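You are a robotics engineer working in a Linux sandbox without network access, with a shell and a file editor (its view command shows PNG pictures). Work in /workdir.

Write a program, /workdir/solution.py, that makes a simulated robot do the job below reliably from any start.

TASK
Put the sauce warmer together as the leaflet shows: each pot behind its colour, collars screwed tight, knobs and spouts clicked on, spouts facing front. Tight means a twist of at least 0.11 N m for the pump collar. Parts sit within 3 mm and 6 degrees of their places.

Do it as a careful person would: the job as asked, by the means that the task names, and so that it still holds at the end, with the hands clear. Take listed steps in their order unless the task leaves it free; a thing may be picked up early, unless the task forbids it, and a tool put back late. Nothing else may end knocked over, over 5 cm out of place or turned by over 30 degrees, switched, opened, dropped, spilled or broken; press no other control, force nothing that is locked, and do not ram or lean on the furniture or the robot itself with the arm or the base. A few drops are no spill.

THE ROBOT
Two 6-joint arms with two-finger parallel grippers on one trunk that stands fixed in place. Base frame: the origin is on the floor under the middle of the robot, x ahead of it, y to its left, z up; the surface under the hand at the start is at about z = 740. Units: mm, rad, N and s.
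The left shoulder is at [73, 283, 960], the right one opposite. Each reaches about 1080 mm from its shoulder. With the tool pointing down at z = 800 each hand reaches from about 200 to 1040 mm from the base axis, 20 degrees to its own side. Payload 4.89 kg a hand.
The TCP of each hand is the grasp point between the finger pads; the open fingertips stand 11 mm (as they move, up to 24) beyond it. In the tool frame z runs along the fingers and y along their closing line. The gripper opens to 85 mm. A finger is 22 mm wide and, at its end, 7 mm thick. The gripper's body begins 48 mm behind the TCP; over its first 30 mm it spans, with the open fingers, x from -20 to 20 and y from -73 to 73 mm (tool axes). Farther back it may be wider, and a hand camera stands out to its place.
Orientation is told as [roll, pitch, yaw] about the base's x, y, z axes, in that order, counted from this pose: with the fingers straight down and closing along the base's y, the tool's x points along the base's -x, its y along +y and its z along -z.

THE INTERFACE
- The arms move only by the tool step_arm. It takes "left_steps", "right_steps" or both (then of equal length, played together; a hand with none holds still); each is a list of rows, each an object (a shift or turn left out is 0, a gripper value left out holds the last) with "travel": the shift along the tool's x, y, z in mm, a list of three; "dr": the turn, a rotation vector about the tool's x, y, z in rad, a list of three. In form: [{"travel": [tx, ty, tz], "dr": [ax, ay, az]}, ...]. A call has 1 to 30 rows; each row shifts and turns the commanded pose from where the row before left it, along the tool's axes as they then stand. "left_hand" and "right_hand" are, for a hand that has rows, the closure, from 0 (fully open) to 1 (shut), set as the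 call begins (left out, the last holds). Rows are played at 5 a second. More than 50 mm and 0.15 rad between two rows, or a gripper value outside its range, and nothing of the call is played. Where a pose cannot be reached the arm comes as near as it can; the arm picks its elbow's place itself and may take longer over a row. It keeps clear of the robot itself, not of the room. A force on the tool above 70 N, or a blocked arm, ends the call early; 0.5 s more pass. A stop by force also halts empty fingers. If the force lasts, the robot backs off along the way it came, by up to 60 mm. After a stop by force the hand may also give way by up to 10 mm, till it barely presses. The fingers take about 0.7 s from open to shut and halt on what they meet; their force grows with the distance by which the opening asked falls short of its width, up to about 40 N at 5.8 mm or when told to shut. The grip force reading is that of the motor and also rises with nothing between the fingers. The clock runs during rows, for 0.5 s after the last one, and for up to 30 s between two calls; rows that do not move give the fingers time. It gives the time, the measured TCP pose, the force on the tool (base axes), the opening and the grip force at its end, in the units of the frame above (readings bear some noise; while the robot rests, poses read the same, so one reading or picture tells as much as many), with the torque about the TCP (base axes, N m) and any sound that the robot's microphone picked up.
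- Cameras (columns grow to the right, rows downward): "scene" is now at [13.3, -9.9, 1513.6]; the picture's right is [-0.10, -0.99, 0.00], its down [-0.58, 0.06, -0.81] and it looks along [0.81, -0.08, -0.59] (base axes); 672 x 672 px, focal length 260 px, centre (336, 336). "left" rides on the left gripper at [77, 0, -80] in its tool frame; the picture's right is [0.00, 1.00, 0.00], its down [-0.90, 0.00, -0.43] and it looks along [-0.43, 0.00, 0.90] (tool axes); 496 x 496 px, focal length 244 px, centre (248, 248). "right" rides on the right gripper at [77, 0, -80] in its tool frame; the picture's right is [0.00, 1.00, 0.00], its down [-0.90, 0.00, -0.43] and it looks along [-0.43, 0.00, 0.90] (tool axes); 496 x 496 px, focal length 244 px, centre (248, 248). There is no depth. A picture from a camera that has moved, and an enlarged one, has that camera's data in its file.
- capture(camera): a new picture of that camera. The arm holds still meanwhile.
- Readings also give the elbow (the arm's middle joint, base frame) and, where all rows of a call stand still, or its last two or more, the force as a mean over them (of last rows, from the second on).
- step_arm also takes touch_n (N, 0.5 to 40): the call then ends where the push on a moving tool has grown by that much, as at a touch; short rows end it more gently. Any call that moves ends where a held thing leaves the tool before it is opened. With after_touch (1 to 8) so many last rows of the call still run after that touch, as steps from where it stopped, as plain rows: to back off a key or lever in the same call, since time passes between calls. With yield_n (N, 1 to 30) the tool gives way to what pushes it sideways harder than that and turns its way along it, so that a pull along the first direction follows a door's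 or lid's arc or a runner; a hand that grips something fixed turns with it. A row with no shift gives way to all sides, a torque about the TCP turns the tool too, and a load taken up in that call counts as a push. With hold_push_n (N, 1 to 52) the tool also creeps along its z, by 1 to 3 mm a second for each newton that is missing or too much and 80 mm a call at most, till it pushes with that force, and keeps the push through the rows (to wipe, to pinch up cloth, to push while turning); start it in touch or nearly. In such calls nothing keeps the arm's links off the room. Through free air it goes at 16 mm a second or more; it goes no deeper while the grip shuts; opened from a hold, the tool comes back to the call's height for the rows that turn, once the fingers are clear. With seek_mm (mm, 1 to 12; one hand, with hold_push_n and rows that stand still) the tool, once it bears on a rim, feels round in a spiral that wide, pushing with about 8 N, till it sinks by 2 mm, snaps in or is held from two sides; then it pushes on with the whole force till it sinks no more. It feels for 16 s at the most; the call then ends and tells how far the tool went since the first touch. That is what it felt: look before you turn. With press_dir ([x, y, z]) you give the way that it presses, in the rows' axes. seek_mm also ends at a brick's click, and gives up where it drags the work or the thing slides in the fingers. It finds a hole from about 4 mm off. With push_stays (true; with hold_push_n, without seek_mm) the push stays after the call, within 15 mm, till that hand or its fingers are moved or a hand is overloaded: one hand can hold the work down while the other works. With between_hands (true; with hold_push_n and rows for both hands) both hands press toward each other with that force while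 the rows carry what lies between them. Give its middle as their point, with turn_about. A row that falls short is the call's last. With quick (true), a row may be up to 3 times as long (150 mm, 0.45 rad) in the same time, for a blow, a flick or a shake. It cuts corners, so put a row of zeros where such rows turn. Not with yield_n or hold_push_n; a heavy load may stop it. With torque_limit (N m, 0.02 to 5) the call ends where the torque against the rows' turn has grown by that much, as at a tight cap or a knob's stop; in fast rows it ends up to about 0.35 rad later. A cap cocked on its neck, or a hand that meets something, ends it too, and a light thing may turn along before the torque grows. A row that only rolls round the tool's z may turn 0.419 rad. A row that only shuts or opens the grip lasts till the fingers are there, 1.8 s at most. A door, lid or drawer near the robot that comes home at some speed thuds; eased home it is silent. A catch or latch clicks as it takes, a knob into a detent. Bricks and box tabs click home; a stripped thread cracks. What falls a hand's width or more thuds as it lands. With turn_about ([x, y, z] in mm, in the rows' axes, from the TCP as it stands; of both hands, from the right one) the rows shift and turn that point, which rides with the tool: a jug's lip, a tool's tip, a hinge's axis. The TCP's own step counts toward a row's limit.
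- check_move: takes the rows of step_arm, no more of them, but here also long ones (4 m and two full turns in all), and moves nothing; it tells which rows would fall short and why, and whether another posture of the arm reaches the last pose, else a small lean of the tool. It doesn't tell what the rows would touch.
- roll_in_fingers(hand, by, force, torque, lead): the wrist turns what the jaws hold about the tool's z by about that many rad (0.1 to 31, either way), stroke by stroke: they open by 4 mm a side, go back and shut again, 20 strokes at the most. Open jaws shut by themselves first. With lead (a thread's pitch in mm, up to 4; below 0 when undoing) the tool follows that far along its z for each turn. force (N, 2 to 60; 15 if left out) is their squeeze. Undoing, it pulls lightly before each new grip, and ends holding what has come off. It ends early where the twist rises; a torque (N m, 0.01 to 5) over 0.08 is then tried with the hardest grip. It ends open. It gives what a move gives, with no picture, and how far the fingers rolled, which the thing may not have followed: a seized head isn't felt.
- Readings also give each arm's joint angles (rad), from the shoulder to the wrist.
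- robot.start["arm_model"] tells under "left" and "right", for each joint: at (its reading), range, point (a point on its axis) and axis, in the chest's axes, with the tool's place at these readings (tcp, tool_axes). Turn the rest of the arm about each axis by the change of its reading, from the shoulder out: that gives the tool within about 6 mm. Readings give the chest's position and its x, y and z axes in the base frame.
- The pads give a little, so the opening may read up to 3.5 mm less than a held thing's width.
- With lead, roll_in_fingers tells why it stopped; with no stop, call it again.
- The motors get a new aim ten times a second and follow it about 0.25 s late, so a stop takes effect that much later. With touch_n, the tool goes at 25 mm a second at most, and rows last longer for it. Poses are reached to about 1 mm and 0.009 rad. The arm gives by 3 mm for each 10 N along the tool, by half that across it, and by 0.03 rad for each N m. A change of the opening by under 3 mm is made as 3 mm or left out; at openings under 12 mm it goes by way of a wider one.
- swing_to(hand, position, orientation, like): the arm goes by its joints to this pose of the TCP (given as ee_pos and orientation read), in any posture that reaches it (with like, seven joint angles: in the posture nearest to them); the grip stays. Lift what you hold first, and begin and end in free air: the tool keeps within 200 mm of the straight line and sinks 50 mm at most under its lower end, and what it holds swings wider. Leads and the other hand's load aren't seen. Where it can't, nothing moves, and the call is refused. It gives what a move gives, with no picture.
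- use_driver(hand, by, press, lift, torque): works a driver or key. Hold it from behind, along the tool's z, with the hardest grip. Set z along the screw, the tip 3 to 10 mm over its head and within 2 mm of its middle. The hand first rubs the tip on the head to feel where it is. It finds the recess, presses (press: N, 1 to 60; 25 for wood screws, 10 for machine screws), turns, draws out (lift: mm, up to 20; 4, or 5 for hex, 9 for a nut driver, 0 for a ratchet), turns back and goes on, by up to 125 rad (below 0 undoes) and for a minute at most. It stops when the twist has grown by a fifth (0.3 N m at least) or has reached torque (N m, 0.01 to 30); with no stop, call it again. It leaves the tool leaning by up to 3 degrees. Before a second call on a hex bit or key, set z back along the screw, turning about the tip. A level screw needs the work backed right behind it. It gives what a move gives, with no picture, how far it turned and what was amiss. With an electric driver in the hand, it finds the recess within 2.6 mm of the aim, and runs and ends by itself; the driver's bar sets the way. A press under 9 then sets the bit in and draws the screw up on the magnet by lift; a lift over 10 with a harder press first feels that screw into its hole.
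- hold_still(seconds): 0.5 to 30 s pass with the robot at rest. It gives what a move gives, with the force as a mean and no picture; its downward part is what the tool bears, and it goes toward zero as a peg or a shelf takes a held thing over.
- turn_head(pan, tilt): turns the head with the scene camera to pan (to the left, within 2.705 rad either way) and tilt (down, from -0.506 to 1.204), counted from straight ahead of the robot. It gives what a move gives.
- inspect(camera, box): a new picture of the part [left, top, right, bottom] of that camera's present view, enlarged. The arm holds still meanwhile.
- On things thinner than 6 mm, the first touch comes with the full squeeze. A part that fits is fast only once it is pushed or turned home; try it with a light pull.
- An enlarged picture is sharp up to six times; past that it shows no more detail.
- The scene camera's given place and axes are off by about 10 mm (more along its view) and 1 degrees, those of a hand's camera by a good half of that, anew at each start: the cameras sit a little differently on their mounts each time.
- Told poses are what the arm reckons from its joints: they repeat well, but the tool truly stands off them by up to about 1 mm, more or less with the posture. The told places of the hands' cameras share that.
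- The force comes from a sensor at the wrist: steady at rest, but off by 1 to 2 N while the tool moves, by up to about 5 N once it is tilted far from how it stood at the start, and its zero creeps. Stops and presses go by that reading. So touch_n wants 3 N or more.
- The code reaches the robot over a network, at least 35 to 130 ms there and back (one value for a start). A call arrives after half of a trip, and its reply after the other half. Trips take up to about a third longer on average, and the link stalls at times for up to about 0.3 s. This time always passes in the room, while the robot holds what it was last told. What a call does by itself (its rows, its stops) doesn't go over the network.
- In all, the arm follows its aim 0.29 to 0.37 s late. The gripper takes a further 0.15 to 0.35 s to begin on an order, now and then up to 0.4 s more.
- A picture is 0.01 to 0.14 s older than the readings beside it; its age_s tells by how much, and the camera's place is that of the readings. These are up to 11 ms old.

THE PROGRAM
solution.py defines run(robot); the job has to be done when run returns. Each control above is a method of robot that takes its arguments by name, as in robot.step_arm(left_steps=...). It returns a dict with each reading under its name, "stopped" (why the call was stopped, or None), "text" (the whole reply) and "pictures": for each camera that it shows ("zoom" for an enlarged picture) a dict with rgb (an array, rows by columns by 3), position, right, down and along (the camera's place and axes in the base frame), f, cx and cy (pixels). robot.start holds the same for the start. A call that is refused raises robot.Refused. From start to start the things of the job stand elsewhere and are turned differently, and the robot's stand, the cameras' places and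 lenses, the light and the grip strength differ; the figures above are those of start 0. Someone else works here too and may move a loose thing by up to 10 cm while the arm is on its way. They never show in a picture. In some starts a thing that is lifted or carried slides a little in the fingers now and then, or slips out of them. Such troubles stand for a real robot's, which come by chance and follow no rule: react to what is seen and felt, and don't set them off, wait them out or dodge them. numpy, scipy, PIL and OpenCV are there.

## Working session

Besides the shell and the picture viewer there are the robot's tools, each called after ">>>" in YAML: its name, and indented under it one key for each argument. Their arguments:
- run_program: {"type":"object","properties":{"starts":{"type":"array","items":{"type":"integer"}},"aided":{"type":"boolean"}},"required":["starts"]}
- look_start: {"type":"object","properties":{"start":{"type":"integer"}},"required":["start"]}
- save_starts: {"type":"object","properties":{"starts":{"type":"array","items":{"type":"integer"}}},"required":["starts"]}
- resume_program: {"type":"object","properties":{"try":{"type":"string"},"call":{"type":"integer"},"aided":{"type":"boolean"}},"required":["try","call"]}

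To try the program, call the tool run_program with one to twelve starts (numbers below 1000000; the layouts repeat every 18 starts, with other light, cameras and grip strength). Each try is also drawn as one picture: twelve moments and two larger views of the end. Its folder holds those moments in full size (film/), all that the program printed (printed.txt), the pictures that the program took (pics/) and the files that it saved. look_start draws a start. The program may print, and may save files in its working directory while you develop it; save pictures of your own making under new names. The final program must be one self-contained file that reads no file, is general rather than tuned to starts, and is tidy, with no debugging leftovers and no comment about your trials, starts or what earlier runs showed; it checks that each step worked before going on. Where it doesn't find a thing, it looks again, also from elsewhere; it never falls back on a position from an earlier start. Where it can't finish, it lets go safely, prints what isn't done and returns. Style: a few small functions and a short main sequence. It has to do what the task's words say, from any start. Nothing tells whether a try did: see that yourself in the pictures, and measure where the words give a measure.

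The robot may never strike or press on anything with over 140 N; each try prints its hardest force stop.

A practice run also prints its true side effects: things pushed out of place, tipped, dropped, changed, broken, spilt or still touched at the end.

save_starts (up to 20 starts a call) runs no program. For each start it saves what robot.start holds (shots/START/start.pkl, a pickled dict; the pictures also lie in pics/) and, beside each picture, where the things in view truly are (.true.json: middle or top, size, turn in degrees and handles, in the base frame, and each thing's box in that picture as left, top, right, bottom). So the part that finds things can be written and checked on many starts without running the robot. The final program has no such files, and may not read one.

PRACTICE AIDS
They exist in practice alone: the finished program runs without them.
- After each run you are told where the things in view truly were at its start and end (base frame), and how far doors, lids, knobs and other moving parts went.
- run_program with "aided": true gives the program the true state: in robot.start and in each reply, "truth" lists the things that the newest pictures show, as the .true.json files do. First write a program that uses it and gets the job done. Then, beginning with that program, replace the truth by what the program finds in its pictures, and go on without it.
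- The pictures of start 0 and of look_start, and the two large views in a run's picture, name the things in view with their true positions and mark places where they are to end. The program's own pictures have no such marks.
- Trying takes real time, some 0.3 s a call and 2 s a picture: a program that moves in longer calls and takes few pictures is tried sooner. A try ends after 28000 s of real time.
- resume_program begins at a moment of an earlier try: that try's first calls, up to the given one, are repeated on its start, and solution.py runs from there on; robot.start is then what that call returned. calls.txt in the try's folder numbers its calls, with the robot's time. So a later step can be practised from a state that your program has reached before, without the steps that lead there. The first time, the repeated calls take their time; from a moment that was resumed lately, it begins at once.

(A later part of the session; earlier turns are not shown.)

```bash
cd /workdir && cat src/a_head.py src/b_shapes.py src/d_arm.py
```

```text
"""Puts the sauce warmer together: pots, pump bodies, springs, plungers, collars, spouts, knobs."""
from contextlib import suppress
from dataclasses import dataclass, field, replace
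from functools import cached_property, lru_cache, partial
from itertools import combinations_with_replacement, permutations, product

import cv2
import numpy as np
from scipy.spatial.distance import cdist
from scipy.spatial.transform import Rotation

TABLE = 740.0
CRUISE = TABLE + 135    # whatever travels stays above this
HOVER = 35              # a part waits so far above its place while the hand looks
SURE = 0.38             # least sureness for a thing found by a search
GOOD = 0.55             # least share of an outline that has to lie on edges
UP = np.array([0.0, 0.0, 1.0])


class Trouble(Exception):
    """A step did not work."""


# ---------------------------------------------------------------- poses (4 x 4 matrices)

def frame(position=(0, 0, 0), turn=(0, 0, 0)):
    pose = np.eye(4)
    pose[:3, :3] = Rotation.from_rotvec(turn).as_matrix()
    pose[:3, 3] = position
    return pose


def upright(x, y, z=TABLE, yaw=0.0):
    return frame((x, y, z), (0, 0, yaw))


def apply(pose, points):
    return np.asarray(points, float) @ pose[:3, :3].T + pose[:3, 3]


def inv(pose):
    return np.linalg.inv(pose)


def shifted(pose, by):
    return frame(by) @ pose


def attitude(pose):
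    return shifted(pose, -pose[:3, 3])


def raised(pose, by):
    return shifted(pose, by * UP)


def spun(pose, centre, angle):
    """The pose turned about the vertical through centre."""
    return upright(*centre[:2], 0, angle) @ upright(-centre[0], -centre[1], 0) @ pose


def yaw_of(pose):
    return np.arctan2(pose[1, 0] - pose[0, 1], pose[0, 0] + pose[1, 1])


def lean_of(pose):
    return np.arccos(np.clip(pose[2, 2], -1, 1))


def turn_of(pose):
    return Rotation.from_matrix(pose[:3, :3]).as_rotvec()


def apart(a, b):
    """Distance on the level between two poses."""
    return np.hypot(*(a[:2, 3] - b[:2, 3]))


def wrap(angle):
    return (angle + np.pi) % (2 * np.pi) - np.pi


def first(pair):
    return pair[0]


def unit(v):
    return v / np.maximum(np.linalg.norm(v, axis=-1, keepdims=True), 1e-9)



# ---------------------------------------------------------------- shapes (mm, foot at the origin, front toward -x)

@dataclass(eq=False)
class Shape:
    """Solids, which hide and obstruct, and the edges that show in a picture."""
    name: str
    middle: tuple = (0, 0, 0)
    step: float = 2.0                            # spacing of the points on its edges
    yaws: tuple = (0,)                           # turns under which it is looked for
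    drums: list = field(default_factory=list)    # x, y, radius, low, high
    boxes: list = field(default_factory=list)    # low corner, high corner
    lines: list = field(default_factory=list)    # sharp edges
    tubes: list = field(default_factory=list)    # axis, radius
    grain: list = field(default_factory=list)    # edges that are only roughly in place

    def drum(self, radius, low, high, x=0.0, bevel=0.0):
        self.drums.append((x, 0, radius - bevel, low, high))
        self.tubes.append(([(x, 0, low), (x, 0, high - bevel)], radius))
        return self.edges(circle(radius, low, x), circle(radius - bevel, high, x))

    def edges(self, *lines):
        self.lines += lines
        return self

    @cached_property
    def solids(self):
        """Points on the surface of each solid."""
        drums = [np.vstack([circle(radius, z, x, y)[::4] for z in spaced(low, high, 12)])
                 for x, y, radius, low, high in self.drums]
        return drums + [np.array([p for p in product(*map(spaced, low, high)) if np.isclose(p, [low, high]).any()])
                        for low, high in self.boxes]

    @cached_property
    def cloud(self):
        return np.vstack(self.solids)

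    @lru_cache
    def sampled(self, step, rough):
        """Points and directions along the edges, and along the axes of the tubes."""
        axes = [resample(line, step)[0] for line, _ in self.tubes]
        return ([resample(line, step) for line in self.lines + self.grain * rough],
                [(line, unit(np.gradient(line, axis=0))) for line in axes])

    @cached_property
    def attitudes(self):
        """All the ways in which it may lie."""
        turns = [(yaw, lean, roll) for lean in ANY[:13] for roll in (ANY[::2] if self is SPOUT else (0,))
                 for yaw in np.linspace(0, 2 * np.pi, int(24 * np.sin(lean)) + 1, endpoint=False)]
        return [self.lying(frame(turn=turn)) for turn in Rotation.from_euler("ZYZ", turns).as_rotvec()]

    def lying(self, pose):
        """The pose's attitude, with the shape's middle over the origin and its lowest point at its level."""
        cloud = apply(pose, self.cloud)
        return shifted(pose, -np.r_[cloud.mean(0)[:2], cloud[:, 2].min()])


def spaced(low, high, most=8):
    return np.linspace(low, high, min(int(np.ceil((high - low) / most)), 14) + 1)


def circle(radius, z, x=0.0, y=0.0, arc=(0, 2 * np.pi)):
    angles = np.linspace(*arc, 145)
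    return np.c_[x + radius * np.cos(angles), y + radius * np.sin(angles), np.full(145, z)]


def helix(radius, turns, heights):
    at = np.arange(0, turns[-1], 1 / 24)
    return np.c_[radius * np.cos(2 * np.pi * at), radius * np.sin(2 * np.pi * at), np.interp(at, turns, heights)]


def panel(low, high):
    """The rectangle that spans y between two opposite corners."""
    return [low, (low[0], high[1], low[2]), high, (high[0], low[1], high[2]), low]


def resample(line, step):
    """Evenly spaced points on a line of points, and the line's direction at each."""
    line = np.asarray(line, float)
    legs = np.diff(line, axis=0)
    ends = np.r_[0, np.cumsum(np.linalg.norm(legs, axis=1))]
    count = max(2, int(ends[-1] / step))
    at = (np.arange(count) + 0.5) * ends[-1] / count
    leg = np.searchsorted(ends, at) - 1
    tangents = unit(legs[leg])
    return line[leg] + (at - ends[leg])[:, None] * tangents, tangents


WELLS, PEGS, NIPPLE = (60.0, -60.0), (52.0, -52.0), -34.0
ASKEW, ANY = tuple(np.linspace(-0.56, 0.56, 15)), tuple(np.arange(24) * np.pi / 12)
HOUSING = Shape("housing", (0, 0, 60), 3, ASKEW, boxes=[((-68.6, -124, 0), (68, 124, 76.7))]).edges(
    *(line for y in WELLS for line in (circle(48.15, 80, y=y), circle(46, 76.7, y=y, arc=(-1.3, 1.3)),
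                                       panel((-68.7, y - 44.9, 30.2), (-68.7, y + 44.9, 61.3)))))
POT = Shape("pot", (0, 0, 90), 3, drums=[(0, 0, 43, 0, 100)], tubes=[([(0, 0, 10), (0, 0, 100)], 44.9)]).edges(
    circle(44.9, 100), circle(41.55, 100), circle(42.5, 0))
BODY = Shape("pump body", (0, 0, 105), 2, drums=[(0, 0, 40, 86, 94)],
             tubes=[([(NIPPLE, 0, 20), (NIPPLE, 0, 86)], 4)]).edges(circle(11.3, 122))
BODY.drum(24, 0, 4).drum(14, 4, 86).drum(48, 94, 99).drum(14, 99, 122, bevel=1).drum(5, 99, 114, NIPPLE, 1.2)
OUTLET = Shape("outlet", step=1.5, drums=list(BODY.drums)).drum(5, 99, 114, NIPPLE, 1.2)
SPRING = Shape("spring", (0, 0, 55), 2.5, grain=[circle(9.5, z) for z in range(7, 66, 6)]).drum(9.4, 0.8, 69.2)
SPRING.edges(circle(7.9, 69.2))
COILS = Shape("coils", (0, 0, 55), 2.5, drums=[(0, 0, 8, 0, 66)], tubes=[(helix(8.6, (0, 1, 12, 13), (0.8, 2.4, 67.6, 69.2)), 0.85)])
PLUNGER = Shape("plunger", (0, 0, 65), 1.5).drum(9.85, 0, 28).drum(5, 28, 85, bevel=1.2)
COLLAR = Shape("collar", (0, 0, 10), 1.5).drum(19.1, 0, 16).edges(circle(15.6, 0), *[circle(5.45, 16)] * 2)
SPOUT = Shape("spout", (0, 0, 15), 1.5, boxes=[((-52, -3, 33), (0, 3, 39))],
              tubes=[([(0, 0, 24), (0, 0, 28), (-2.5, 0, 33.7), (-8, 0, 36), (-46, 0, 36), (-52, 0, 33.5), (-55.5, 0, 25)], 4.4)]
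              ).drum(8.95, 0, 20)
KNOB = Shape("knob", (0, 0, 16), 1.5, drums=[(0, 0, 11, 23, 25.3)]).drum(10.85, 0, 14).drum(17, 14, 23).edges(circle(6.7, 0))
BLOCK = Shape("draining block", (0, 0, 24), 3, ASKEW,
              boxes=[((-22, -75, 0), (22, 75, 24))] + [((-22, y - 4, 24), (-16, y + 4, 55)) for y in PEGS],
              drums=[(0, y, 4.5, 24, 36) for y in PEGS]).edges(
    panel((-22.1, -75.1, 24), (22.1, 75.1, 24)), circle(10.75, 24), [(-22, -75, 1), (-22, 75, 1)])
LEAFLET = Shape("leaflet", (75, 0, 130), 8, ASKEW[4:11],
                boxes=[((15 * i, -210, 0), (200, 210, 26.5 * (i + 1))) for i in range(10)]).edges(
    panel((0, -210, 1), (149, 210, 264)))


def fingertip(width):
    """How far the fingertips stand beyond the TCP at this opening."""
    return np.sqrt(57.15 ** 2 - (width / 2 - 5.5) ** 2) - 32.8


@lru_cache
def hand_shape(least, most, whole=True):
    """The hand, or its fingers alone, in the tool frame, with the room taken between two openings."""
    end = fingertip(least)
    boxes = [((-20, -73, -90), (20, 73, -48)), ((58, -35, -130), (100, 35, -82)), ((-55, -40, -240), (40, 40, -88))] * whole
    for half, thick, back, front in ((11, 7, end - 6, end), (11, 14, end - 40, end - 6), (18, 26, -48, end - 40)):
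        near, far = least / 2, most / 2 + thick
        boxes += [((-half, near, back), (half, far, front)), ((-half, -far, back), (half, -near, front))]
    return Shape("hand", boxes=boxes)


@dataclass(eq=False)
class Thing:
    shape: Shape
    pose: np.ndarray
    well: object = None    # for which it is meant
    clicked: bool = False

    @property
    def cloud(self):
        return apply(self.pose, self.shape.cloud)

    @property
    def place(self):
        return self.pose[:3, 3]

    @property
    def middle(self):
        return self.cloud.mean(0)


# ---------------------------------------------------------------- the arms

def tool_pose(tips, yaw, tilt, width):
    """The tool with its fingertips at tips, closing on the level and leaning forward by tilt."""
    return frame(tips, yaw * UP) @ frame(turn=(0, np.pi - tilt, 0)) @ frame((0, 0, -fingertip(width)))


def facing(pose):
    """The tool's yaw."""
    return np.arctan2(-pose[0, 1], pose[1, 1])


def between(start, end, stride):
    """Poses from start (left out) to end; the tool turns by way of facing forward."""
    swing = facing(end) - facing(start)
    swing = swing if abs(wrap(swing)) > 0.5 else wrap(swing)
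    rest = turn_of(inv(start) @ upright(0, 0, 0, -swing) @ end)
    shift = end[:3, 3] - start[:3, 3]
    count = int(max(np.linalg.norm(shift) / stride, (abs(swing) + np.linalg.norm(rest)) / 0.14)) + 1
    return [shifted(spun(start @ frame(turn=rest * s), start[:3, 3], swing * s), shift * s)
            for s in np.arange(1, count + 1) / count]


class Arm(Camera):
    def __init__(self, robot, side):
        super().__init__(robot, side, robot.start["pictures"][side])
        self.sign = 1 if side == "left" else -1
        self.shoulder = np.array([60, 420 * self.sign, 960])
        self.home = tool_pose((380, 600 * self.sign, 1030), 0, 0, 0)
        self.held, self.hold, self.plan, self.heard = None, None, None, ""
        self.bias = np.zeros(3)    # where the tool truly is, from where the arm reckons it
        self.note(robot.start)
        self.mount = inv(self.pose) @ told_camera(self.picture)

    def note(self, reply):
        turn = Rotation.from_euler("xyz", reply[self.name + "_orientation"]).as_rotvec()
        self.pose = frame(reply[self.name + "_ee_pos"] + self.bias, turn) @ frame(turn=(0, np.pi, 0))
        self.opening = int(reply[self.name + "_opening"])
        self.push, self.twist = reply[self.name + "_contact_force"][2], reply[self.name + "_moment"][2]
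        self.heard += reply["text"]
        if self.held:
            self.held.pose = self.pose @ self.hold

    @property
    def camera(self):
        return self.pose @ self.mount

    @property
    def fingers(self):
        return Thing(hand_shape(self.opening, self.opening + 1, False), self.pose)

    def heading(self, point):
        return np.arctan2(*(point - self.shoulder)[1::-1])

    def slack(self, pose):
        """By how many mm the arm could still stretch at this tool pose; below 0 it is out of reach."""
        along = pose[:3, 2]
        wrist = pose[:3, 3] - 242 * along - self.shoulder
        plane = np.arctan2(wrist[1], wrist[0]) + self.sign * np.arcsin(min(1, 134 / np.hypot(*wrist[:2])))
        ahead = np.array([np.cos(plane), np.sin(plane), 0])
        link = unit(np.cross(along, np.cross(UP, ahead)))
        roll = np.arctan2(np.cross(link, pose[:3, 0]) @ along, -link @ pose[:3, 0])
        if abs(roll) > 2.85 or abs(facing(pose)) > 2.85:
            return -1
        return 806 - np.hypot((wrist - 100 * link) @ ahead, wrist[2] - 100 * link[2])

    def play(self, rows, **options):
        """Plays the rows and tells whether they were stopped."""
        for row in range(0, len(rows), 30):
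            try:
                reply = self.robot.step_arm(**{self.name + "_steps": rows[row:row + 30]}, **options)
            except self.robot.Refused as refusal:
                raise Trouble(f"a move was refused ({refusal})") from None
            self.note(reply)
            if reply["stopped"]:
                return True
        return False

    def move(self, *goals, stride=40, **options):
        """Goes straight from goal to goal and tells whether it was stopped."""
        rows, at = [], self.pose
        for goal in goals:
            for pose in between(at, goal, stride):
                step = inv(at) @ pose
                rows.append({"travel": step[:3, 3].round(1).tolist(), "dr": turn_of(step).tolist()})
                at = at @ frame(rows[-1]["travel"], rows[-1]["dr"])
        return self.play(rows + [{}], **options)

    def go(self, *goals, stride=40):
        """Moves through free air."""
        stopped, miss = self.move(*goals, stride=stride), inv(self.pose) @ goals[-1]
        self.check_grip()
        if stopped or np.linalg.norm(miss[:3, 3]) > 12 or np.linalg.norm(turn_of(miss)) > 0.06:
            raise Trouble("the arm did not get where it was sent")

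    def feel(self, goal, force=4):
        """Moves slowly until the goal or a touch, and tells whether it touched."""
        return self.move(goal, stride=3, touch_n=force)

    def press(self, force, way=0.0):
        """Pushes down until the force is reached; way is how far the work may sink meanwhile."""
        self.move(raised(self.pose, -way - 0.65 * force), stride=1.5, touch_n=force)

    def seek(self):
        """Feels round for the opening on whose rim the held part bears."""
        self.play([{}] * 3, hold_push_n=8, seek_mm=4, press_dir=(-self.pose[2, :3]).tolist())

    def ease(self):
        """Takes the push off."""
        if self.push > 3:
            self.move(raised(self.pose, 0.5 * self.push), stride=4)

    def grip(self, width):
        self.play([{}], **{self.name + "_hand": float(np.clip(1 - width / 85, 0, 1))})

    def take(self, thing):
        self.held, self.hold = thing, inv(self.pose) @ thing.pose

    def check_grip(self):
        if self.held and not -3.5 < self.opening - self.plan.step.width < 9:
            raise Trouble(f"the fingers do not hold the {self.held.shape.name}")

    def release(self, width):
        self.ease()
        self.held = None
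        self.grip(width)

    def carrying(self, pose):
        """The tool pose that brings the held thing to this pose."""
        return pose @ inv(self.hold)
```

```bash
cd /workdir && cat src/e_plan.py src/c_vision.py
```

```text
# ---------------------------------------------------------------- planning

class Relief:
    """The heights of the things on the table, each widened by a margin."""
    CORNER, SIZE = np.array([100, -1000]), (2000, 1300)

    def __init__(self, things, margin, above=0.0):
        self.heights = np.full(self.SIZE, TABLE + above, np.float32)
        solids = [apply(thing.pose, solid) for thing in things for solid in thing.shape.solids]
        for solid in sorted(solids, key=lambda points: points[:, 2].max()):
            hull, top = cv2.convexHull(np.round(solid[:, :2] - self.CORNER).astype(np.int32)), solid[:, 2].max() + above
            cv2.fillConvexPoly(self.heights, hull, top)
            cv2.polylines(self.heights, [hull], True, top, 2 * margin)

    def headroom(self, points):
        x, y = np.round(points[:, :2] - self.CORNER).astype(int).clip(0, np.array(self.SIZE[::-1]) - 1).T
        return points[:, 2] - self.heights[y, x]


class Room:
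    """Judges tool poses among these things; the hand has to come near those that are close."""

    def __init__(self, things, close):
        self.tight = Relief(things, 2, 1)
        self.wide = Relief([thing for thing in things if thing not in close], 16)

    def cost(self, arm, pose, hand, rise):
        """What speaks against this pose and the rise from it; infinite if it cannot be taken."""
        tilt = np.pi - lean_of(pose)
        if tilt > 1.25:
            return np.inf
        points, slack = apply(pose, hand.cloud), min(arm.slack(pose), arm.slack(raised(pose, rise)))
        if slack < 0 or self.tight.headroom(points).min() < 0:
            return np.inf
        crowding = np.sqrt(np.mean(self.wide.headroom(points) < 10))
        sideways = abs(wrap(facing(pose) - arm.heading(pose[:3, 3])))
        return 4 * crowding + max(0, 1 - slack / 30) + 0.12 * sideways + 0.5 * tilt


def clash(step, grasp, way=UP):
    """Whether the hand, coming to this grasp against the way, would run into the part (all in the part's frame)."""
    hand, tool = hand_shape(step.width + 2, step.gape + 4), shifted(grasp, -1.5 * way)
    return (hidden(step.shape, 1e4 * way, apply(tool, hand.cloud)).any()
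            or hidden(hand, apply(inv(tool), -1e4 * way), apply(inv(tool), step.shape.cloud)).any())


def route(arm, goal, things):
    """Poses that lead up, over all things and down to the goal."""
    relief = Relief([thing for thing in things if thing is not arm.held], 25)
    cloud = hand_shape(arm.opening, arm.opening).cloud
    if arm.held:
        cloud = np.vstack([cloud, apply(arm.hold, arm.held.shape.cloud)])
    line = [arm.pose] + between(arm.pose, goal, 38)
    ways = []
    for bow in (0, 50, 100, 160):
        way = [shifted(pose, (-bow * np.sin(np.pi * i / (len(line) - 1)), 0, 0)) for i, pose in enumerate(line)]
        need = np.array([pose[2, 3] + max(18 - relief.headroom(points).min(), CRUISE - points[:, 2].min())
                         for pose in way for points in [apply(pose, cloud)]])
        level = np.minimum(np.maximum.accumulate(need), np.maximum.accumulate(need[::-1])[::-1])
        level = np.maximum(level, np.linspace(max(level[0], arm.pose[2, 3]), max(level[-1], goal[2, 3]), len(way)))
        way = [raised(pose, z - pose[2, 3]) for pose, z in zip(way, level)]
        ways.append((min(-8, *map(arm.slack, way[1:])), way))
    slack, way = max(ways, key=first)
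    if slack < -25:
        raise Trouble("there is no clear way for the arm")
    return [way[0], *way, way[-1], goal]


@dataclass
class Step:
    """How one kind of part is held and where it goes."""
    shape: Shape
    width: float         # between the pads
    gape: float          # opening before and after
    low: float           # lowest point of the fingers above the part's foot
    into: Shape          # the part that takes it
    mouth: tuple         # where they first meet, on that part
    depth: float         # how far the hand then brings it down
    push: float          # N
    sinks: float = 0.0   # how much further it drops when let go
    aside: float = 0.0   # of the grip from the part's axis

    def grasp(self, yaw, tilt, side=1):
        """The tool pose in the part's frame."""
        tips = (10 * np.tan(tilt) * bool(self.aside), side * self.aside, self.low + 11 * np.sin(tilt))
        return upright(0, 0, 0, yaw) @ tool_pose(tips, 0, tilt, self.width)


STEPS = {step.shape: step for step in (
    Step(POT, 4, 28, 75, HOUSING, (0, 0, 80), 68, 10, aside=43),
    Step(BODY, 28, 42, 101.5, POT, (0, 0, 100), 94, 14),
    Step(SPRING, 19, 40, 52, BODY, (0, 0, 122), 49, 0, sinks=69),
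    Step(PLUNGER, 10, 34, 58, BODY, (0, 0, 122), 48, 5),
    Step(COLLAR, 38, 54, 3, PLUNGER, (0, 0, 85), 43, 6),
    Step(SPOUT, 9, 28, 24.5, BODY, (NIPPLE, 0, 114), 15, 32),
    Step(KNOB, 34, 52, 6, PLUNGER, (0, 0, 85), 12, 25))}
TILTS = (0, 0.12, 0.25, 0.38, 0.5, 0.62, 0.75)


@dataclass
class Plan:
    cost: float
    arm: Arm
    part: Thing
    step: Step
    grasp: np.ndarray    # the tool in the part's frame
    way: np.ndarray      # from where the hand comes
    spin: float = None   # by how much the part arrives turned from its goal; None if it is only to be set down


def plan_transfer(arms, things, part, goal, close):
    """The best way to bring a part that stands more or less upright to the goal."""
    step, others = STEPS[part.shape], [thing for thing in things if thing is not part]
    there, here = Room(others, close), Room(others, ())
    rise = max(step.depth + HOVER, CRUISE - goal[2, 3])
    opened, opening = hand_shape(step.gape, step.gape), hand_shape(step.width, step.gape)
    yaws = np.array((0, np.pi) if part.shape is SPOUT else ANY)
    spins = wrap(yaws - yaws[:, None])
    turning = {BODY: 2 + abs(spins), SPOUT: np.inf}.get(part.shape, 0.03 * abs(spins))
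    plans = []
    for arm, tilt, side in product(arms, TILTS, (1, -1)[:1 + bool(step.aside)]):
        grasps = [step.grasp(yaw, tilt, side) for yaw in yaws]
        picks = [np.inf if lean_of(part.pose) > 0.6 or (part.shape is BODY and clash(step, grasp))
                 else here.cost(arm, part.pose @ grasp, opened, CRUISE - part.place[2]) for grasp in grasps]
        puts = [there.cost(arm, goal @ grasp, opening, rise) for grasp in grasps]
        costs = np.add.outer(picks, puts) + np.where(abs(spins) < 0.01, 0, turning)
        pick, put = np.unravel_index(costs.argmin(), costs.shape)
        plans.append(Plan(costs[pick, put], arm, part, step, grasps[pick], part.pose[:3, 2], spins[pick, put]))
    return min(plans, key=lambda plan: plan.cost)


def lengthwise_grips(part):
    """The usual grips of a part, each with its flaw and the way from which the hand comes."""
    step = STEPS[part.shape]
    for yaw, tilt, side in product((0, np.pi) if part.shape is SPOUT else ANY, TILTS, (1, -1)[:1 + bool(step.aside)]):
        if part.shape is POT or lean_of(part.pose) < 0.6:
            yield 0, step, step.grasp(yaw, tilt, side), part.pose[:3, 2]


def crosswise_grips(part):
    """The same for grips across the round pieces of a part, however it lies."""
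    for (line, radius), play in product((tube for tube in part.shape.tubes if 4 < tube[1] < 20), (20, 8)):
        step = replace(STEPS[part.shape], width=2 * radius, gape=2 * radius + play)
        points, tangents = resample(line, 4.9)
        for point, along in zip(apply(part.pose, points), tangents @ part.pose[:3, :3].T):
            yaws = np.arctan2(along[1], along[0]) + np.array(ANY[::3 if abs(along[2]) > 0.98 else 12])
            for yaw, tilt, bite, side in product(yaws, np.arange(-1.2, 1.3, 0.15), (8, 5, 3), (1, -1)):
                pose = tool_pose(point, yaw, tilt, step.width) @ frame((side * (11 - bite), 0, bite))
                yield 4 / bite + 12 / play + np.linalg.norm(point - part.middle) / 60, step, inv(part.pose) @ pose, UP


def free_grips(arms, room, part):
    """Plans for taking the part in any way; chance has a small say, so that a grip that has failed is not kept to."""
    for flaw, step, grasp, way in (*lengthwise_grips(part), *crosswise_grips(part)):
        hand = hand_shape(step.gape, step.gape)
        for arm in arms:
            cost = room.cost(arm, part.pose @ grasp, hand, CRUISE - TABLE)
            if np.isfinite(cost) and (part.shape is POT or not clash(step, grasp, way @ part.pose[:3, :3])):
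                yield Plan(cost + flaw + np.random.uniform(0, 0.2), arm, part, step, grasp, way)


def plan_rest(plan, room, rests):
    """The best of these (drawback, pose) pairs for setting the part down with the plan's grasp, with its cost."""
    hand = hand_shape(plan.step.width, plan.step.gape)
    return min([(np.inf, None)] + [(drawback + room.cost(plan.arm, pose @ plan.grasp, hand, CRUISE - TABLE), pose)
                                   for drawback, pose in rests], key=first)


def plan_rescue(arms, room, part, rests):
    """The best grip for bringing a part to one of these rests, or None."""
    least, best = np.inf, None
    for plan in sorted(free_grips(arms, room, part), key=lambda plan: plan.cost):
        better = [rest for rest in rests if plan.cost + rest[0] < least]
        least, best = min((least, best), (plan.cost + plan_rest(plan, room, better)[0], plan), key=first)
    return best


def plan_stroke(arms, things, close, part, low, by):
    """The arm, its grasp and the angle for turning a seated part as far toward by as one stroke can."""
    step = replace(STEPS[part.shape], low=low)
    room = Room([thing for thing in things if thing is not part], close)
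    hand, pace = hand_shape(step.gape, step.gape), 0.2 * np.sign(by)
    strokes = []
    for arm, tilt in product(arms, TILTS[:5]):
        grasps = [step.grasp(arm.heading(part.place) + pace * i - yaw_of(part.pose), tilt) for i in range(-13, 14)]
        costs = np.array([room.cost(arm, part.pose @ grasp, hand, 75) for grasp in grasps] + [np.inf])
        for i, grasp in enumerate(grasps):
            angle = min(abs(by), 0.2 * (np.isinf(costs[i:]).argmax() - 1))
            if angle > 0 and not (part.shape is BODY and clash(step, grasp)):
                cost = costs[i:i + int(angle / 0.2) + 1].mean() + 3 * tilt - 1.5 * np.log(angle)
                strokes.append((cost, arm, grasp, angle * np.sign(by)))
    if not strokes:
        raise Trouble(f"there is no room to turn the {part.shape.name}")
    return min(strokes, key=first)[1:]
# ---------------------------------------------------------------- seeing

class View:
    """A picture, the pose of its camera, the point looked at, and the things that may hide others in it."""

    def __init__(self, picture, camera, focus, blockers=()):
        self.camera, self.focus, self.blockers = camera, focus, list(blockers)
        self.f = picture["f"]
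        self.centre = np.array([picture["cx"], picture["cy"]]) - 0.5
        self.rgb = picture["rgb"].astype(np.float32)
        self.image = cv2.GaussianBlur(np.sqrt(self.rgb + 10), (0, 0), 0.8)

    @property
    def eye(self):
        return self.camera[:3, 3]

    def project(self, points):
        local = (points - self.eye) @ self.camera[:3, :3]
        return self.centre + self.f * local[..., :2] / np.maximum(local[..., 2:], 1)

    def cells(self, points, shifts):
        """Rows and columns of the points under each of the shifts; outside the picture, those of its border."""
        still, moved = ((a @ self.camera[:3, :3]).T.astype(np.float32) for a in (points - self.eye, shifts))
        x, y, z = still[:, None] + moved[:, :, None]
        scale = self.f / z.clip(1)
        return [(a * scale + float(c + 0.5)).astype(np.int32).clip(0, len(self.rgb) - 1) for a, c in zip((y, x), self.centre[::-1])]

    def scale(self, points):
        """Pixels for each mm at these points."""
        return self.f / np.maximum((points - self.eye) @ self.camera[:3, 2], 1)

    def shows(self, pixels, margin=3):
        return ((pixels > margin) & (pixels < np.array(self.rgb.shape[1::-1]) - margin)).all(-1)

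    def normals(self, points, tangents):
        along = unit(self.project(points + 0.05 * tangents) - self.project(points))
        return along[..., ::-1] * [1, -1]


def told_camera(picture):
    axes = np.array([picture[key] for key in ("right", "down", "along")]).T
    return frame(picture["position"], Rotation.from_matrix(axes).as_rotvec())


def sample(image, pixels):
    pixels = pixels.astype(np.float32)
    return cv2.remap(image, pixels[..., 0], pixels[..., 1], cv2.INTER_LINEAR, borderMode=cv2.BORDER_REPLICATE)


def hidden(shape, eye, points):
    """Which points the shape's solids hide from the eye (all in the shape's frame)."""
    rays = eye - points
    rays = np.where(np.abs(rays) < 1e-6, 1e-6, rays)
    result = np.zeros(len(points), bool)
    for x, y, radius, low, high in shape.drums:
        offset, flat = points[:, :2] - (x, y), (rays[:, :2] ** 2).sum(1)
        middle = -(offset * rays[:, :2]).sum(1) / flat
        half = np.sqrt(np.maximum(middle ** 2 - ((offset ** 2).sum(1) - (radius - 0.3) ** 2) / flat, 0))
        ends = (np.array([[low + 0.3], [high - 0.3]]) - points[:, 2]) / rays[:, 2]
        result |= (np.maximum(middle - half, ends.min(0)).clip(0) < np.minimum(middle + half, ends.max(0)).clip(None, 1))
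    for low, high in shape.boxes:
        ends = (np.array([np.add(low, 0.3), np.subtract(high, 0.3)])[:, None] - points) / rays
        result |= ends.min(0).max(1).clip(0) < ends.max(0).min(1).clip(None, 1)
    return result


def outline(view, shape, pose, sparse=False):
    """Points on the edges that the shape turns to the camera, and their directions."""
    eye, step = apply(inv(pose), view.eye), shape.step * (2.5 if sparse else 1)
    curves, axes = (list(part) for part in shape.sampled(step, sparse))
    for (line, along), (_, radius) in zip(axes, shape.tubes):
        side = np.cross(along, eye - line)
        near = radius / np.linalg.norm(side, axis=1, keepdims=True).clip(radius)
        curves += [resample(line + radius * (near * unit(np.cross(side, along)) + way * np.sqrt(1 - near ** 2) * unit(side)), step)
                   for way in (1, -1)]
    points, tangents = map(np.concatenate, zip(*curves))
    seen = ~hidden(shape, eye, points)
    return apply(pose, points[seen]), tangents[seen] @ pose[:3, :3].T


def covered(view, things, points):
    """Which points these things hide in the view."""
    return np.any([hidden(thing.shape, apply(inv(thing.pose), view.eye), apply(inv(thing.pose), points)) for thing in things], 0)


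def visible_edges(view, shape, pose, sparse=False):
    points, tangents = outline(view, shape, pose, sparse)
    seen = view.shows(view.project(points)) & ~covered(view, view.blockers, points)
    return points[seen], tangents[seen]


def match_edges(view, shape, pose, reach):
    """For each outline point: the way to the picture's edge (mm, within reach), its normal and its weight."""
    points, tangents = visible_edges(view, shape, pose)
    if len(points) < 12:
        return points[:0], points[:0], np.zeros(0), np.zeros(0)
    pixels, normals, scale = view.project(points), view.normals(points, tangents), view.scale(points)
    span = max(3, int(np.ceil(reach * np.median(scale))))
    offsets = np.arange(-span - 2, span + 3)
    across = pixels[:, None] + offsets[:, None] * normals[:, None]
    along = normals[:, None, ::-1] * [1, -1] * max(3, 0.8 * shape.step * np.median(scale))
    profile = np.mean([sample(view.image, across + k * along) for k in np.linspace(-1, 1, 7)], 0)
    slope = np.linalg.norm(profile[:, 2:] - profile[:, :-2], axis=2)
    before, peak, after = slope[:, :-2], slope[:, 1:-1], slope[:, 2:]
    strength = peak / (peak + 0.35) * ((peak >= before) & (peak >= after))
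    best = (strength * np.exp(-0.7 * (offsets[2:-2] / span) ** 2)).argmax(1)
    before, peak, after, strength = (a[np.arange(len(best)), best] for a in (before, peak, after, strength))
    gap = best - span + np.clip(0.5 * (after - before) / np.maximum(2 * peak - before - after, 1e-6), -0.5, 0.5)
    ways = unit(np.cross(tangents, points - view.eye))
    gain = ((view.project(points + 0.1 * ways) - pixels) * normals).sum(1) * 10
    return points, ways, gap / gain, strength ** 2


def fit(views, shape, guess, slack, reach=3.0, mount_slack=None):
    """Fits the shape's outline to the pictures. slack says how far the pose may be from the guess (three
    shifts and three turns); with mount_slack the camera's mounting is fitted too.
    Returns the share of the outline that lies on edges, and the pose."""
    if shape is SPRING and views[-1].scale(guess[:3, 3]) > 2.5:
        quality, pose = max((fit(views, COILS, guess @ frame(turn=yaw * UP), slack, reach) for yaw in ANY[::3]), key=first)
        return quality, pose @ frame(turn=-yaw_of(inv(guess) @ pose) * UP)
    pivot = frame(apply(guess, shape.middle))
    prior = 1 / np.square(np.r_[slack, np.full(6, 1e-9) if mount_slack is None else mount_slack] + 1e-9)
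    cameras, change, pose = [view.camera for view in views], np.zeros(12), guess
    finest = np.median([1.2 / view.scale(pivot[:3, 3]) for view in views]).clip(0.25)
    for reach in np.r_[np.geomspace(max(reach, 2 * finest), 2 * finest, 7), 2 * finest]:
        rows, gaps, weights = [], [], []
        for view in views:
            points, ways, gap, weight = match_edges(view, shape, pose, reach)
            own = [ways, np.cross(points - apply(pose, shape.middle), ways)]
            mount = [-a @ view.camera[:3, :3] for a in (ways, np.cross(points - view.eye, ways))]
            rows.append(np.hstack(own + mount))
            gaps.append(gap)
            weights.append(weight)
        rows, gaps, weights = np.vstack(rows), np.concatenate(gaps), np.concatenate(weights)
        if not len(gaps):
            return 0.0, guess
        step = np.zeros(12)
        for width in (reach, reach / 2, reach / 3):
            trust = weights / (1 + ((gaps - rows @ step) / width) ** 2) ** 2 / (4 * finest * reach)
            step = np.linalg.solve(rows.T * trust @ rows + np.diag(prior), rows.T @ (trust * gaps) - prior * change)
        change += step
        pose = pivot @ frame(change[:3], change[3:6]) @ inv(pivot) @ guess
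        for view, camera in zip(views, cameras):
            view.camera = camera @ frame(change[6:9], change[9:])
    return float(np.mean((np.abs(gaps - rows @ step) < 1.2 * finest) & (weights > 0.1))), pose


@lru_cache(4)
def edge_evidence(view, blur):
    """For eight directions: how surely an edge with that normal lies within blur mm."""
    gx, gy = (cv2.Sobel(view.image, cv2.CV_32F, *order) / 4 for order in ((1, 0), (0, 1)))
    xx, yy, xy = (cv2.GaussianBlur((a * b).sum(2), (0, 0), 0.7) for a, b in ((gx, gx), (gy, gy), (gx, gy)))
    power = xx + yy + 1e-6
    disc = cv2.getStructuringElement(cv2.MORPH_ELLIPSE, (2 * int(np.ceil(blur * view.scale(view.focus))) + 1,) * 2)
    agreement = [((xx - yy) * np.cos(a) + 2 * xy * np.sin(a)) / power for a in np.arange(8) * np.pi / 4]
    maps = np.array([cv2.dilate((power / (power + 0.3) * a.clip(0) ** 3).astype(np.float32), disc) for a in agreement])
    maps[:, [0, -1]] = maps[:, :, [0, -1]] = 0
    return maps - 0.4 * np.roll(maps, 4, axis=0)


def support(view, points, tangents, shifts, blur):
    """How surely the picture has an edge along each bit of an outline (columns), under each shift (rows)."""
    normals = view.normals(points, tangents)
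    channel = np.round(np.arctan2(normals[:, 1], normals[:, 0]) * 8 / np.pi).astype(int) % 8
    return edge_evidence(view, blur)[(channel, *view.cells(points, shifts))]


def shown(views, thing, blur):
    """The support for each bit of the thing's outline that the pictures can show."""
    bits = []
    for view in views:
        points, tangents = visible_edges(view, thing.shape, thing.pose, sparse=True)
        once = np.unique(view.project(points) // (4 * view.scale(view.focus)), axis=0, return_index=True)[1]
        bits.append(support(view, points[once], tangents[once], np.zeros((1, 3)), blur)[0])
    return np.concatenate(bits)


def search(views, shape, centre, half, attitudes, levels=None):
    """The likeliest poses of the shape within half of centre, each with its score.
    levels gives, for points on the table, the points over them at which the shape may be."""
    grid, thinning = (4, 20) if levels else (1.3 * shape.step, 3)
    count = np.ceil(half / 60)
    patch = half / count
    square = np.array([(x, y, 0) for x, y in product(np.arange(-patch, patch, grid), repeat=2)])
    hits = []
    for dx, dy in product((2 * np.arange(count) + 1) * patch - half, repeat=2):
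        middle = centre + (dx, dy, 0)
        shifts = levels(middle + square) - middle if levels else square
        for pose in (shifted(turned, middle) for turned in attitudes):
            bits = [support(view, *outline(view, shape, pose, sparse=True), shifts, grid / 2) for view in views]
            scores = np.hstack(bits).mean(1)
            hits += [(scores[i], shifted(pose, shifts[i])) for i in np.argsort(-scores)[:60:thinning]]
    return sorted(hits, key=first, reverse=True)


def distinct(hits, distance):
    """The (score, pose) pairs from the best down, without those near a better one."""
    kept = []
    for score, pose in sorted(hits, key=first, reverse=True)[:300]:
        if all(apart(pose, other) > distance for _, other in kept):
            kept.append((score, pose))
    return kept


def settle(views, shape, guess, reach=3.0, loose=1.0):
    """Fits a resting thing; loose says how far its height and lean may be off the guess."""
    return fit(views, shape, guess, (6, 6, min(loose, 6), 0.01 * loose, 0.01 * loose, 0.2), reach)


def orient(view, pose):
    """The pump body's pose, turned to where the picture shows its outlet nipple."""
    def support(turned):
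        _, _, gaps, weights = match_edges(view, OUTLET, turned, 1.0)
        return np.sum(np.sqrt(weights) * np.exp(-gaps ** 2))

    return max((pose @ frame(turn=yaw * UP) for yaw in np.arange(0, 2 * np.pi, 0.035)), key=support)


def spot(view, shape, centre, half):
    """Upright things of this shape near centre, the surest first, each with its sureness."""
    hits = []
    for score, pose in distinct(search([view], shape, centre, half, [frame(turn=yaw * UP) for yaw in shape.yaws]), 15)[:4]:
        quality, pose = settle([view], shape, pose, loose=0)
        hits.append((score * quality, pose))
    return distinct(hits, 15)


def new_edges(view, before, things):
    """Places on the table where the view has edges that neither the earlier one nor these things account for,
    each with their area."""
    def square(mm):
        return np.ones((2 * int(mm * scale) + 1,) * 2, np.uint8)

    scale = view.scale(view.focus)
    now, then = (np.linalg.norm(np.gradient(v.image, axis=(0, 1)), axis=(0, 3)) * 2 for v in (view, before))
    new = (now > 0.5 + 1.5 * cv2.dilate(then, square(2))).astype(np.uint8)
    for points in (apply(thing.pose, solid) for thing in things for solid in thing.shape.solids):
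        hull = cv2.convexHull(view.project(points).astype(np.int32))
        cv2.fillConvexPoly(new, hull, 0)
        cv2.polylines(new, [hull], True, 0, 2 * len(square(4)))
    count, labels = cv2.connectedComponents(cv2.dilate(new, square(8)))
    for label in range(1, count):
        pixels = np.argwhere(new * (labels == label))[:, ::-1]
        ray = view.camera[:3, :3] @ np.r_[pixels.mean(0) - view.centre, view.f]
        yield len(pixels) / scale ** 2, frame(view.eye + ray * (TABLE + 20 - view.eye[2]) / ray[2])


def colour_at(view, points):
    return np.log(np.median(sample(view.rgb, view.project(points)[None])[0], 0) + 5)


class Camera:
    """Takes enlarged pictures; its owner keeps camera (its pose) up to date."""

    def __init__(self, robot, name, picture):
        self.robot, self.name, self.picture = robot, name, picture

    def look(self, points, blockers=(), margin=8):
        whole, size = View(self.picture, self.camera, points.mean(0)), len(self.picture["rgb"])
        pixels, margin = whole.project(points), margin * whole.scale(whole.focus)
        low, high = (pixels.min(0) - margin).clip(0, size), (pixels.max(0) + margin).clip(0, size)
        side = int(np.clip(max(high - low), size / 10, size))
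        left, top = (int(edge) for edge in ((low + high - side) / 2).clip(0, size - side))
        reply = self.robot.inspect(camera=self.name, box=[left, top, left + side, top + side])
        return View(reply["pictures"]["zoom"], self.camera, whole.focus, blockers)


class Head(Camera):
    def __init__(self, robot):
        robot.turn_head(pan=0.1, tilt=0.72)
        super().__init__(robot, "scene", robot.capture(camera="scene")["pictures"]["scene"])
        self.camera = told_camera(self.picture)
```

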